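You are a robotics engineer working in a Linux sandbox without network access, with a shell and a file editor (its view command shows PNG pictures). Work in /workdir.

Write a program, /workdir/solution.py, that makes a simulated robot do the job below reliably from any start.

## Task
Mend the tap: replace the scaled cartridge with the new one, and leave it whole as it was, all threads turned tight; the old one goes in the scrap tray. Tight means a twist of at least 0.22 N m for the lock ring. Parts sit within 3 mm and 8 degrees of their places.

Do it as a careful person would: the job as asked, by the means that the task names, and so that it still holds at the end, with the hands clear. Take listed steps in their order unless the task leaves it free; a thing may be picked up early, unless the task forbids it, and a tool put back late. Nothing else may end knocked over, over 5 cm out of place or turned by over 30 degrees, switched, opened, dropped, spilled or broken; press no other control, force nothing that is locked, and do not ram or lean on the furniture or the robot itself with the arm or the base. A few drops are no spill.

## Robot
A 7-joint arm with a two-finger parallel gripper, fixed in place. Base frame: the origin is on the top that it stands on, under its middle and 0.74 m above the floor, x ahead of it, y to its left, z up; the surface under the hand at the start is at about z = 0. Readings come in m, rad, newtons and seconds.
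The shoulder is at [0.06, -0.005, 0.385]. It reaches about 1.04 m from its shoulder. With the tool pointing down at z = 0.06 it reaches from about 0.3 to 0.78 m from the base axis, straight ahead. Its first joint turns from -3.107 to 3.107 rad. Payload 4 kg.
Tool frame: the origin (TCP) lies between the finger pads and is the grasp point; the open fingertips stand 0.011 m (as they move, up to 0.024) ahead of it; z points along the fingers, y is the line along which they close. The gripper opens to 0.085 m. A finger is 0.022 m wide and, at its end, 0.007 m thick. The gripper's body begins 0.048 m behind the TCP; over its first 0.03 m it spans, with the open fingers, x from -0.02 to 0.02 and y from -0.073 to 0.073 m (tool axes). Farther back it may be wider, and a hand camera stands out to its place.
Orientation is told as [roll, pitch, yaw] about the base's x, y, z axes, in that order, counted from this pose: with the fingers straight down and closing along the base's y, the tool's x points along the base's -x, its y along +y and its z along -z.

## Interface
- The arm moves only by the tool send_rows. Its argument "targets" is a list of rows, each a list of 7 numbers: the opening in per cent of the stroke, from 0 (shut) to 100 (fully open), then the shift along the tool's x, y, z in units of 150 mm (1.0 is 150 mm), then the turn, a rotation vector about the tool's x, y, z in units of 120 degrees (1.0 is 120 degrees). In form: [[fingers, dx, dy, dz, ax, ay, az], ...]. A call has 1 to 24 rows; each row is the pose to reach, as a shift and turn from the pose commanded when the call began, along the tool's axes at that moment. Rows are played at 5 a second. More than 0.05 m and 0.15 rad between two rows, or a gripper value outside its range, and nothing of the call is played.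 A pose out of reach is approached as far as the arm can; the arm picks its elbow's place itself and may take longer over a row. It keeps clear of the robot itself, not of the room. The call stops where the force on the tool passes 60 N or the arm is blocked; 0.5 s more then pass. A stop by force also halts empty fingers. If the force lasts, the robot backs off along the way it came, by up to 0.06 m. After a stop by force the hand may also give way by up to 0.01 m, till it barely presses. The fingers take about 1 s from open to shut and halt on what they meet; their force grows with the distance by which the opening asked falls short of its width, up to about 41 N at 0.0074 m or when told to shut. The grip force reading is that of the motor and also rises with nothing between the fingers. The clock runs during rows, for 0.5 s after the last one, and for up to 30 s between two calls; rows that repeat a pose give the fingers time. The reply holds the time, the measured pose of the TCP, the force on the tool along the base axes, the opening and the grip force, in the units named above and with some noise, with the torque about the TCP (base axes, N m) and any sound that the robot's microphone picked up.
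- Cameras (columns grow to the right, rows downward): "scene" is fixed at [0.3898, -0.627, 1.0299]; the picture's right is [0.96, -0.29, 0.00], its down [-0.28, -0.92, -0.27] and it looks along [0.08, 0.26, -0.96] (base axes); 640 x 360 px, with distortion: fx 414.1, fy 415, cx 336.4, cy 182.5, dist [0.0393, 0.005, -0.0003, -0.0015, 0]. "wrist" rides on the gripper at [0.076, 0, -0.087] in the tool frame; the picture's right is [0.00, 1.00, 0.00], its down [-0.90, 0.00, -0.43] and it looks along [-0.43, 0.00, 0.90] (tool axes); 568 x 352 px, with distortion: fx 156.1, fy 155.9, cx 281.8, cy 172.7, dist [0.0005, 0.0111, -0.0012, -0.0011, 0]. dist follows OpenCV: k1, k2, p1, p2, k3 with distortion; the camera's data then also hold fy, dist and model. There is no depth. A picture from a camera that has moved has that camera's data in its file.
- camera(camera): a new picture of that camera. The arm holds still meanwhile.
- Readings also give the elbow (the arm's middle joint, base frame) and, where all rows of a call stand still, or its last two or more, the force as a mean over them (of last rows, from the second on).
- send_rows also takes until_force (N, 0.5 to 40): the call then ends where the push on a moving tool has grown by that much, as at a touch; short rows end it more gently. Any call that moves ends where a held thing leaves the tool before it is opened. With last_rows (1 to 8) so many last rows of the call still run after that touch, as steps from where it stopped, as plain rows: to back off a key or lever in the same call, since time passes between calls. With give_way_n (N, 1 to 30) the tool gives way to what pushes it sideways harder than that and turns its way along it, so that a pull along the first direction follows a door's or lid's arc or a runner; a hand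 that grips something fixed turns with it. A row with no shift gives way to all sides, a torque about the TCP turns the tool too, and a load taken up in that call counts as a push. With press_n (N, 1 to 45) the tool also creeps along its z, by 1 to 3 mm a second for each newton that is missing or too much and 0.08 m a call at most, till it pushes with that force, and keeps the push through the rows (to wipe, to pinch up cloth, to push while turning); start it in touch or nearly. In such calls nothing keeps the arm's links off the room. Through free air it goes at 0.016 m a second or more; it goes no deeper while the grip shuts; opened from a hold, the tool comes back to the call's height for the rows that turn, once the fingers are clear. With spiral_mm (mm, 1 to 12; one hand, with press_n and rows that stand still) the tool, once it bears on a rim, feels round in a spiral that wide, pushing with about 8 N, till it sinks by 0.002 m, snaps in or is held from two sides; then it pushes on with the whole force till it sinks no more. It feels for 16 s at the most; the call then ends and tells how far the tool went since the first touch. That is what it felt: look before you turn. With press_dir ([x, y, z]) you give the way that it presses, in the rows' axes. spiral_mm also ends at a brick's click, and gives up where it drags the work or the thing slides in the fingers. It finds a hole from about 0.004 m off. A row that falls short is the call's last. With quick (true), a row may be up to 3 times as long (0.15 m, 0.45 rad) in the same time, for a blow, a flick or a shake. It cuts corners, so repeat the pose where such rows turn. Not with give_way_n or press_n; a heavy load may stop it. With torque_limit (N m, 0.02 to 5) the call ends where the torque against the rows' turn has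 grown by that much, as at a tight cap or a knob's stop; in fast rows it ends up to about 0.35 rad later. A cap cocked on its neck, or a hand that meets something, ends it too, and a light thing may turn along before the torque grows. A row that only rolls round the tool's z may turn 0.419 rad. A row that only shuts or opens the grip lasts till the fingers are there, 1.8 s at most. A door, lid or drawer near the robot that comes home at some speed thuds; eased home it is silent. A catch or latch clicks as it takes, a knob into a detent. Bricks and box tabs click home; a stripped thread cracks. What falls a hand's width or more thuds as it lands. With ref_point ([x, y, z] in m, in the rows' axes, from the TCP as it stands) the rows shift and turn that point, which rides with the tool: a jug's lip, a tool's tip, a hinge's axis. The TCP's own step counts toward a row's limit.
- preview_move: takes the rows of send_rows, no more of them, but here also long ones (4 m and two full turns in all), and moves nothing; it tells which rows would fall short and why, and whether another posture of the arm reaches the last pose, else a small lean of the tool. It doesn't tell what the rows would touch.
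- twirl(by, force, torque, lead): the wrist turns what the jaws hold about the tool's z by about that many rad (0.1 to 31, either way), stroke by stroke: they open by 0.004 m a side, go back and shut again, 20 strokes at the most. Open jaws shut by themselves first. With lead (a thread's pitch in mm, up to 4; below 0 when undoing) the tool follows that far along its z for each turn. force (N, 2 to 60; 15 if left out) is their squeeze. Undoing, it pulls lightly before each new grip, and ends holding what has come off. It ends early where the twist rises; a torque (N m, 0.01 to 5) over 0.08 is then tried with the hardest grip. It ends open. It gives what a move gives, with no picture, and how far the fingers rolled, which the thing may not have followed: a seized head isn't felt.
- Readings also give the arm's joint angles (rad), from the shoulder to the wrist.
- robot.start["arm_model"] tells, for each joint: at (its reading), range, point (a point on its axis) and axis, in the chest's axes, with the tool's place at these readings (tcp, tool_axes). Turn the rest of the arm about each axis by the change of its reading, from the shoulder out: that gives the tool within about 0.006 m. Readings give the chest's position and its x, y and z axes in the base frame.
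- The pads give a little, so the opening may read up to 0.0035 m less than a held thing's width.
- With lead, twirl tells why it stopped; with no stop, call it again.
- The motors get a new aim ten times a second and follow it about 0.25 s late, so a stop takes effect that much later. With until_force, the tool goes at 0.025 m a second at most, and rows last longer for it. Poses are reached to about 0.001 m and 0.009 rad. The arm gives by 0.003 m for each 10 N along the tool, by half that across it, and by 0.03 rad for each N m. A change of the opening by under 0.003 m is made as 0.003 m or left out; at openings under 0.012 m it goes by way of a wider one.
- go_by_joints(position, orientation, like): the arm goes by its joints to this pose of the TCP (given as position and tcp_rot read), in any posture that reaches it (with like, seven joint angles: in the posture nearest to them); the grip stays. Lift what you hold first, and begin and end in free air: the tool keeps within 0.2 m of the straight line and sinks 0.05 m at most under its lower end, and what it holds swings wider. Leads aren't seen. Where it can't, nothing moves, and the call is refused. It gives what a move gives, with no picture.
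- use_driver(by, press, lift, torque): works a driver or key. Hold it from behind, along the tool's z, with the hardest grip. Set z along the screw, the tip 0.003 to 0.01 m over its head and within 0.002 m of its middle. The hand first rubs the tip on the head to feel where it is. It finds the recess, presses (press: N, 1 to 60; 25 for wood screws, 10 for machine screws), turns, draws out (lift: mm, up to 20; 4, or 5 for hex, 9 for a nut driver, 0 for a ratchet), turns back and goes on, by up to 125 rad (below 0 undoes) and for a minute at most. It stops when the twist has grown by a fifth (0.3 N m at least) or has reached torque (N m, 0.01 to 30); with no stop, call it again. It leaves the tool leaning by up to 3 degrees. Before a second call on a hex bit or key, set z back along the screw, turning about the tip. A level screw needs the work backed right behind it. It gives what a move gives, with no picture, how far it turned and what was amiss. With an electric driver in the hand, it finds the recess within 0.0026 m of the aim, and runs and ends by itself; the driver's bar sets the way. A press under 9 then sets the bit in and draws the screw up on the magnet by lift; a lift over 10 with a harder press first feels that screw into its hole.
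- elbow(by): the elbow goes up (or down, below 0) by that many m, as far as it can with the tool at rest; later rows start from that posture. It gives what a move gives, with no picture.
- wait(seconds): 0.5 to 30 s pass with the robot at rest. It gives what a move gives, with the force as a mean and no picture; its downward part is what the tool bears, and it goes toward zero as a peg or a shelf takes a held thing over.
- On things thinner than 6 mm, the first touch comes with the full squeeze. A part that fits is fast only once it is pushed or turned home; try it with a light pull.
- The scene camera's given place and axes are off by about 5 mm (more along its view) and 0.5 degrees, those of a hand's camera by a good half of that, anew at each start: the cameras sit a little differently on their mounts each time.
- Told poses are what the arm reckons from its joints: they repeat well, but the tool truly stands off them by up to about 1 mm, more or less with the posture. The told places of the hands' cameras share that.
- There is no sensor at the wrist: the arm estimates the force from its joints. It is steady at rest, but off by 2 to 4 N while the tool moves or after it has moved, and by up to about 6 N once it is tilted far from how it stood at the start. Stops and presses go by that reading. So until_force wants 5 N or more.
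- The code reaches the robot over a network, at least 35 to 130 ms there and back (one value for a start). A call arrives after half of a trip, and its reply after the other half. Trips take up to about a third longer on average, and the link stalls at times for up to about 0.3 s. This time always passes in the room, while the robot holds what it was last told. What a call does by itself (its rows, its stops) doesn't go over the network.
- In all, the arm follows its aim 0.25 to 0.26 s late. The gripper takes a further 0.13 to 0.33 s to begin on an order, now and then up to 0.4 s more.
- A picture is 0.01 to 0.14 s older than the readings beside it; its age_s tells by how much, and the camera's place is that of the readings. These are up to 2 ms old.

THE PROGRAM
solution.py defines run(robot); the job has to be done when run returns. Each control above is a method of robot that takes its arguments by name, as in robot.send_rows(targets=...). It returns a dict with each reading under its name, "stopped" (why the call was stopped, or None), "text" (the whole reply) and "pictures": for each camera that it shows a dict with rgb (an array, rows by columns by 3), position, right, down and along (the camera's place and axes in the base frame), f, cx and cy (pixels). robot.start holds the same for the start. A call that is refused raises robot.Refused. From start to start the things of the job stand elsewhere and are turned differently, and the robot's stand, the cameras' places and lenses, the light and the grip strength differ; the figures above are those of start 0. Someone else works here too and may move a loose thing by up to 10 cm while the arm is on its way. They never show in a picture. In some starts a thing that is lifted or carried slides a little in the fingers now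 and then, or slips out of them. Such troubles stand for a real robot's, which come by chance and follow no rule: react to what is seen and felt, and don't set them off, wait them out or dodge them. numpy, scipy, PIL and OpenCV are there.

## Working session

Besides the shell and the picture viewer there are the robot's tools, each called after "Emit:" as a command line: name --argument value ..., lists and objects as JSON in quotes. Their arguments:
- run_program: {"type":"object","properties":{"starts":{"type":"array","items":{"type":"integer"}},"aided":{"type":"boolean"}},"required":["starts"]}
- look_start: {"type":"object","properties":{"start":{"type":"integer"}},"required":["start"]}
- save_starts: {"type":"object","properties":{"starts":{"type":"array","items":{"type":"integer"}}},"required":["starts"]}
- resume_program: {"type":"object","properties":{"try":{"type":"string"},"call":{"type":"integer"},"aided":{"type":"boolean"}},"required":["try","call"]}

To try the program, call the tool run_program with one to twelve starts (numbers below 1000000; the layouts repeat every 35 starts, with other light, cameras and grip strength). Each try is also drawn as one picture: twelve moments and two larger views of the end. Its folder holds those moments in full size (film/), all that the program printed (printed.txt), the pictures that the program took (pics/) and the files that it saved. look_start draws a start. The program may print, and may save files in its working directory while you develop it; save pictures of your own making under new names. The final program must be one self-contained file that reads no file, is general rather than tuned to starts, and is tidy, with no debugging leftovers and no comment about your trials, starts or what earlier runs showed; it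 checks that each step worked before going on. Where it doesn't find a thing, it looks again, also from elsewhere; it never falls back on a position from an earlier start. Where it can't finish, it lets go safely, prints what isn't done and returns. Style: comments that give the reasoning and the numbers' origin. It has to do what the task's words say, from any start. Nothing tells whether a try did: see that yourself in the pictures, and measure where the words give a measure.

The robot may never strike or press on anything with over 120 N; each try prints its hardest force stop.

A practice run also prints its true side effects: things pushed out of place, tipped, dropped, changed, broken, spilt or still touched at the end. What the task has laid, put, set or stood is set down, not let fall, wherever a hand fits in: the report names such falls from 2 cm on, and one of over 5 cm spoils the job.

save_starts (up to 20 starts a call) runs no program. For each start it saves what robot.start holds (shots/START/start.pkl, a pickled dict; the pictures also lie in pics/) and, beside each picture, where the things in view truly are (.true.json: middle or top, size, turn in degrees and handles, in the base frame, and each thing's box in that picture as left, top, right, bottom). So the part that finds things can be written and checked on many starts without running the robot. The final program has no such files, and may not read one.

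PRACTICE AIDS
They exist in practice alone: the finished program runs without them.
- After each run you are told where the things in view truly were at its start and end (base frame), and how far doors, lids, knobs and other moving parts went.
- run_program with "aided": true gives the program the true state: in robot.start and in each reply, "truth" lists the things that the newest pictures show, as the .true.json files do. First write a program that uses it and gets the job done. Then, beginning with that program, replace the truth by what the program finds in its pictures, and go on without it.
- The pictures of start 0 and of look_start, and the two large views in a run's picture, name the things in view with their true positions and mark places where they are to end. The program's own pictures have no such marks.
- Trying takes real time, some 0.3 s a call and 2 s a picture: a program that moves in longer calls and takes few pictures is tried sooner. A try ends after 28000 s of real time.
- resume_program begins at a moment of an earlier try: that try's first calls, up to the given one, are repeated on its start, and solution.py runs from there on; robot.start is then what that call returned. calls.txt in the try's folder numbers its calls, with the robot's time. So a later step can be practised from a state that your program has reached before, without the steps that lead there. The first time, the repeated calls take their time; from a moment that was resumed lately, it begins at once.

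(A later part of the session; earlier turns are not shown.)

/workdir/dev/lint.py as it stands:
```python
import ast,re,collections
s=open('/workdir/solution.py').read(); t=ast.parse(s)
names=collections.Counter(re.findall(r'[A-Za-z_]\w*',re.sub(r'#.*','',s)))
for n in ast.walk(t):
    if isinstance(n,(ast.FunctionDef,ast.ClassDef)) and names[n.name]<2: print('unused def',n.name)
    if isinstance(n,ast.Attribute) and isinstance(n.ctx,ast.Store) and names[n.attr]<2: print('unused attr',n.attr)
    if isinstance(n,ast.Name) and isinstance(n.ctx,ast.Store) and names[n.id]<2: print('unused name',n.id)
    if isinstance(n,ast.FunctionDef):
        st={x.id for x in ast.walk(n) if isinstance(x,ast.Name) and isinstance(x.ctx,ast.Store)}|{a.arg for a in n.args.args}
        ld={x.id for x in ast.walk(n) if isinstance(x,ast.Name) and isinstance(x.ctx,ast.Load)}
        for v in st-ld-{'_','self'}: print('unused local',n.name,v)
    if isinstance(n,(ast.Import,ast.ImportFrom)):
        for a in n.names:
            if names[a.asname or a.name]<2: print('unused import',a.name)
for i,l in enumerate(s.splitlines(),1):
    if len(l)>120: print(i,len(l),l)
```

View /workdir/pics/z.png

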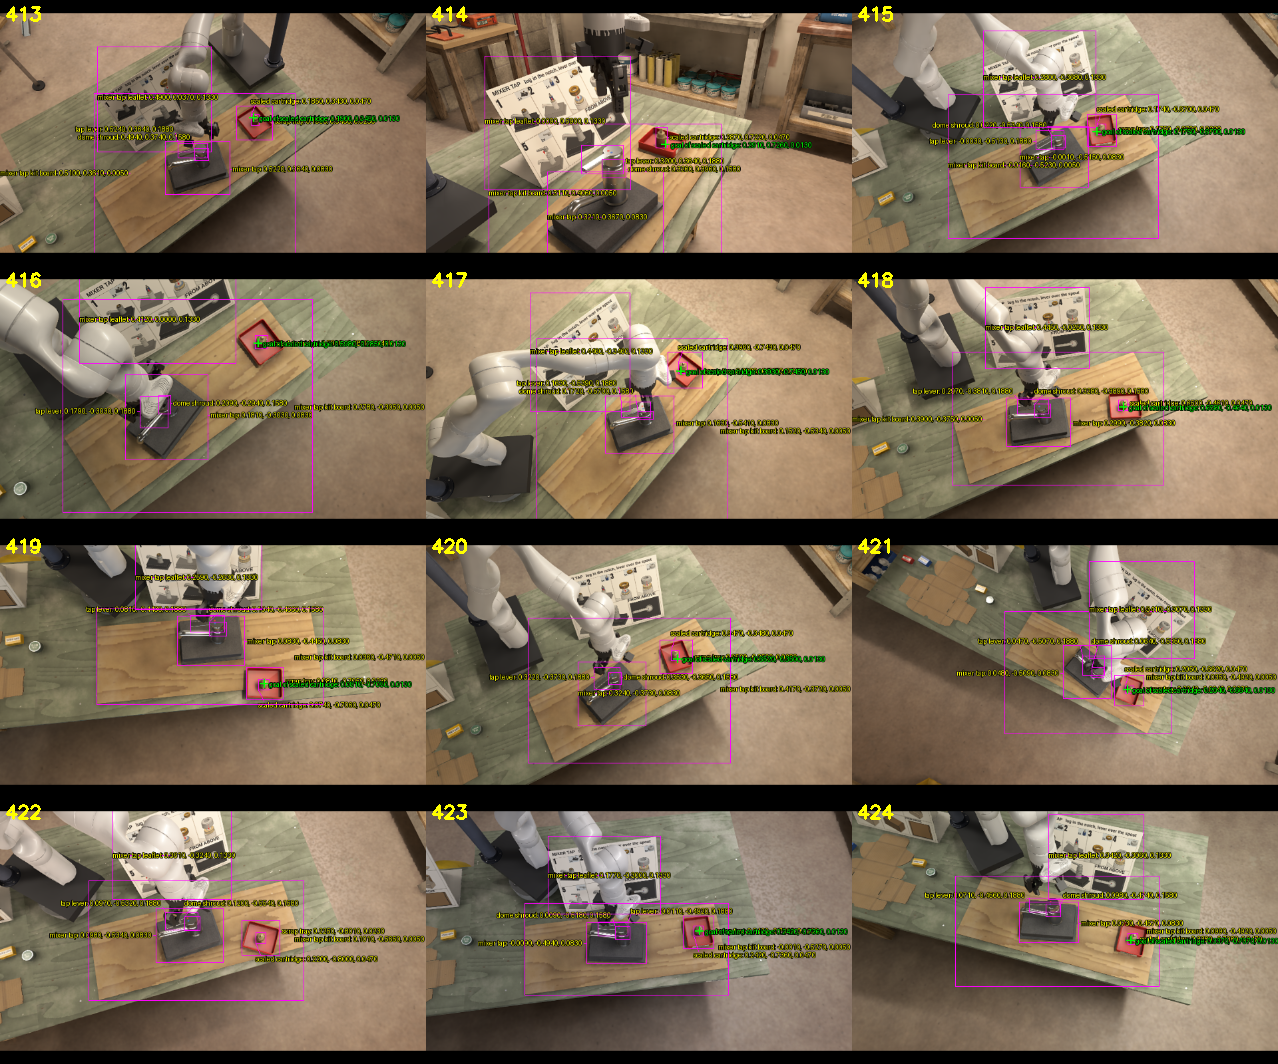

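View /workdir/pics/z2.png

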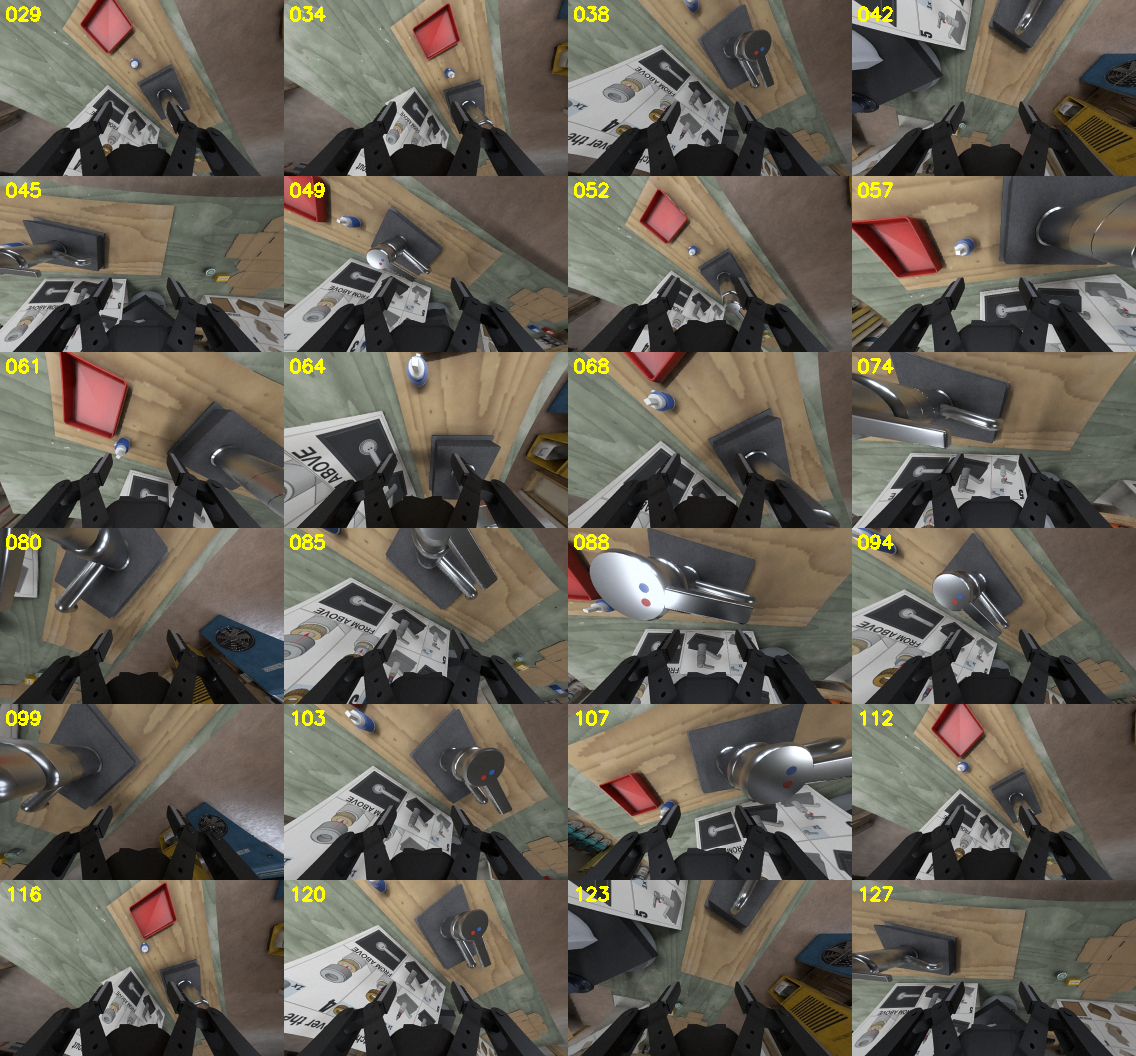

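```bash
cd /workdir && cmp solution.py dev/solution_v3_final.py && echo same && python3 -m py_compile solution.py && python3 dev/lint.py; wc -l solution.py; grep -nE "open\(|pickle|truth|imwrite|np\.load|np\.save|\.json" solution.py; ls runs | tail -3; ls runs/049
```

```text
same
unused def run
2033 solution.py
049_start422
049_start423
049_start424ls: cannot access 'runs/049': No such file or directory
```

```bash
cd /workdir && for f in $(find runs/049 -name printed.txt | sort); do echo "== $f"; cat $f | cut -c1-200; done | head -200
```

```text
find: ‘runs/049’: No such file or directory
```

```bash
cd /workdir && for d in runs/049_start*; do echo "== $d"; cut -c1-180 $d/printed.txt | head -30; done
```

```text
== runs/049_start413
The tap is mended, and the scaled cartridge stands in the tray.
== runs/049_start414
The tap is mended, and the scaled cartridge stands in the tray.
== runs/049_start415
snap the lever on: the lever slipped out of the fingers
The tap is mended, and the scaled cartridge stands in the tray.
== runs/049_start416
The tap is mended, and the scaled cartridge stands in the tray.
== runs/049_start417
The tap is mended, and the scaled cartridge stands in the tray.
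== runs/049_start418
snap the lever on: the lever slipped out of the fingers
snap the lever on: the lever slipped out of the fingers
The tap is mended, and the scaled cartridge stands in the tray.
== runs/049_start419
The tap is mended, and the scaled cartridge stands in the tray.
== runs/049_start420
The tap is mended, and the scaled cartridge stands in the tray.
== runs/049_start421
snap the lever on: the lever slipped out of the fingers
The tap is mended, and the scaled cartridge stands in the tray.
== runs/049_start422
The tap is mended, and the scaled cartridge stands in the tray.
== runs/049_start423
find the tray and the new cartridge: the new cartridge is nowhere to be seen
The tap is mended, and the scaled cartridge stands in the tray.
== runs/049_start424
take the lock ring off: the lock ring slipped out of the fingers
The tap is mended, and the scaled cartridge stands in the tray.
```

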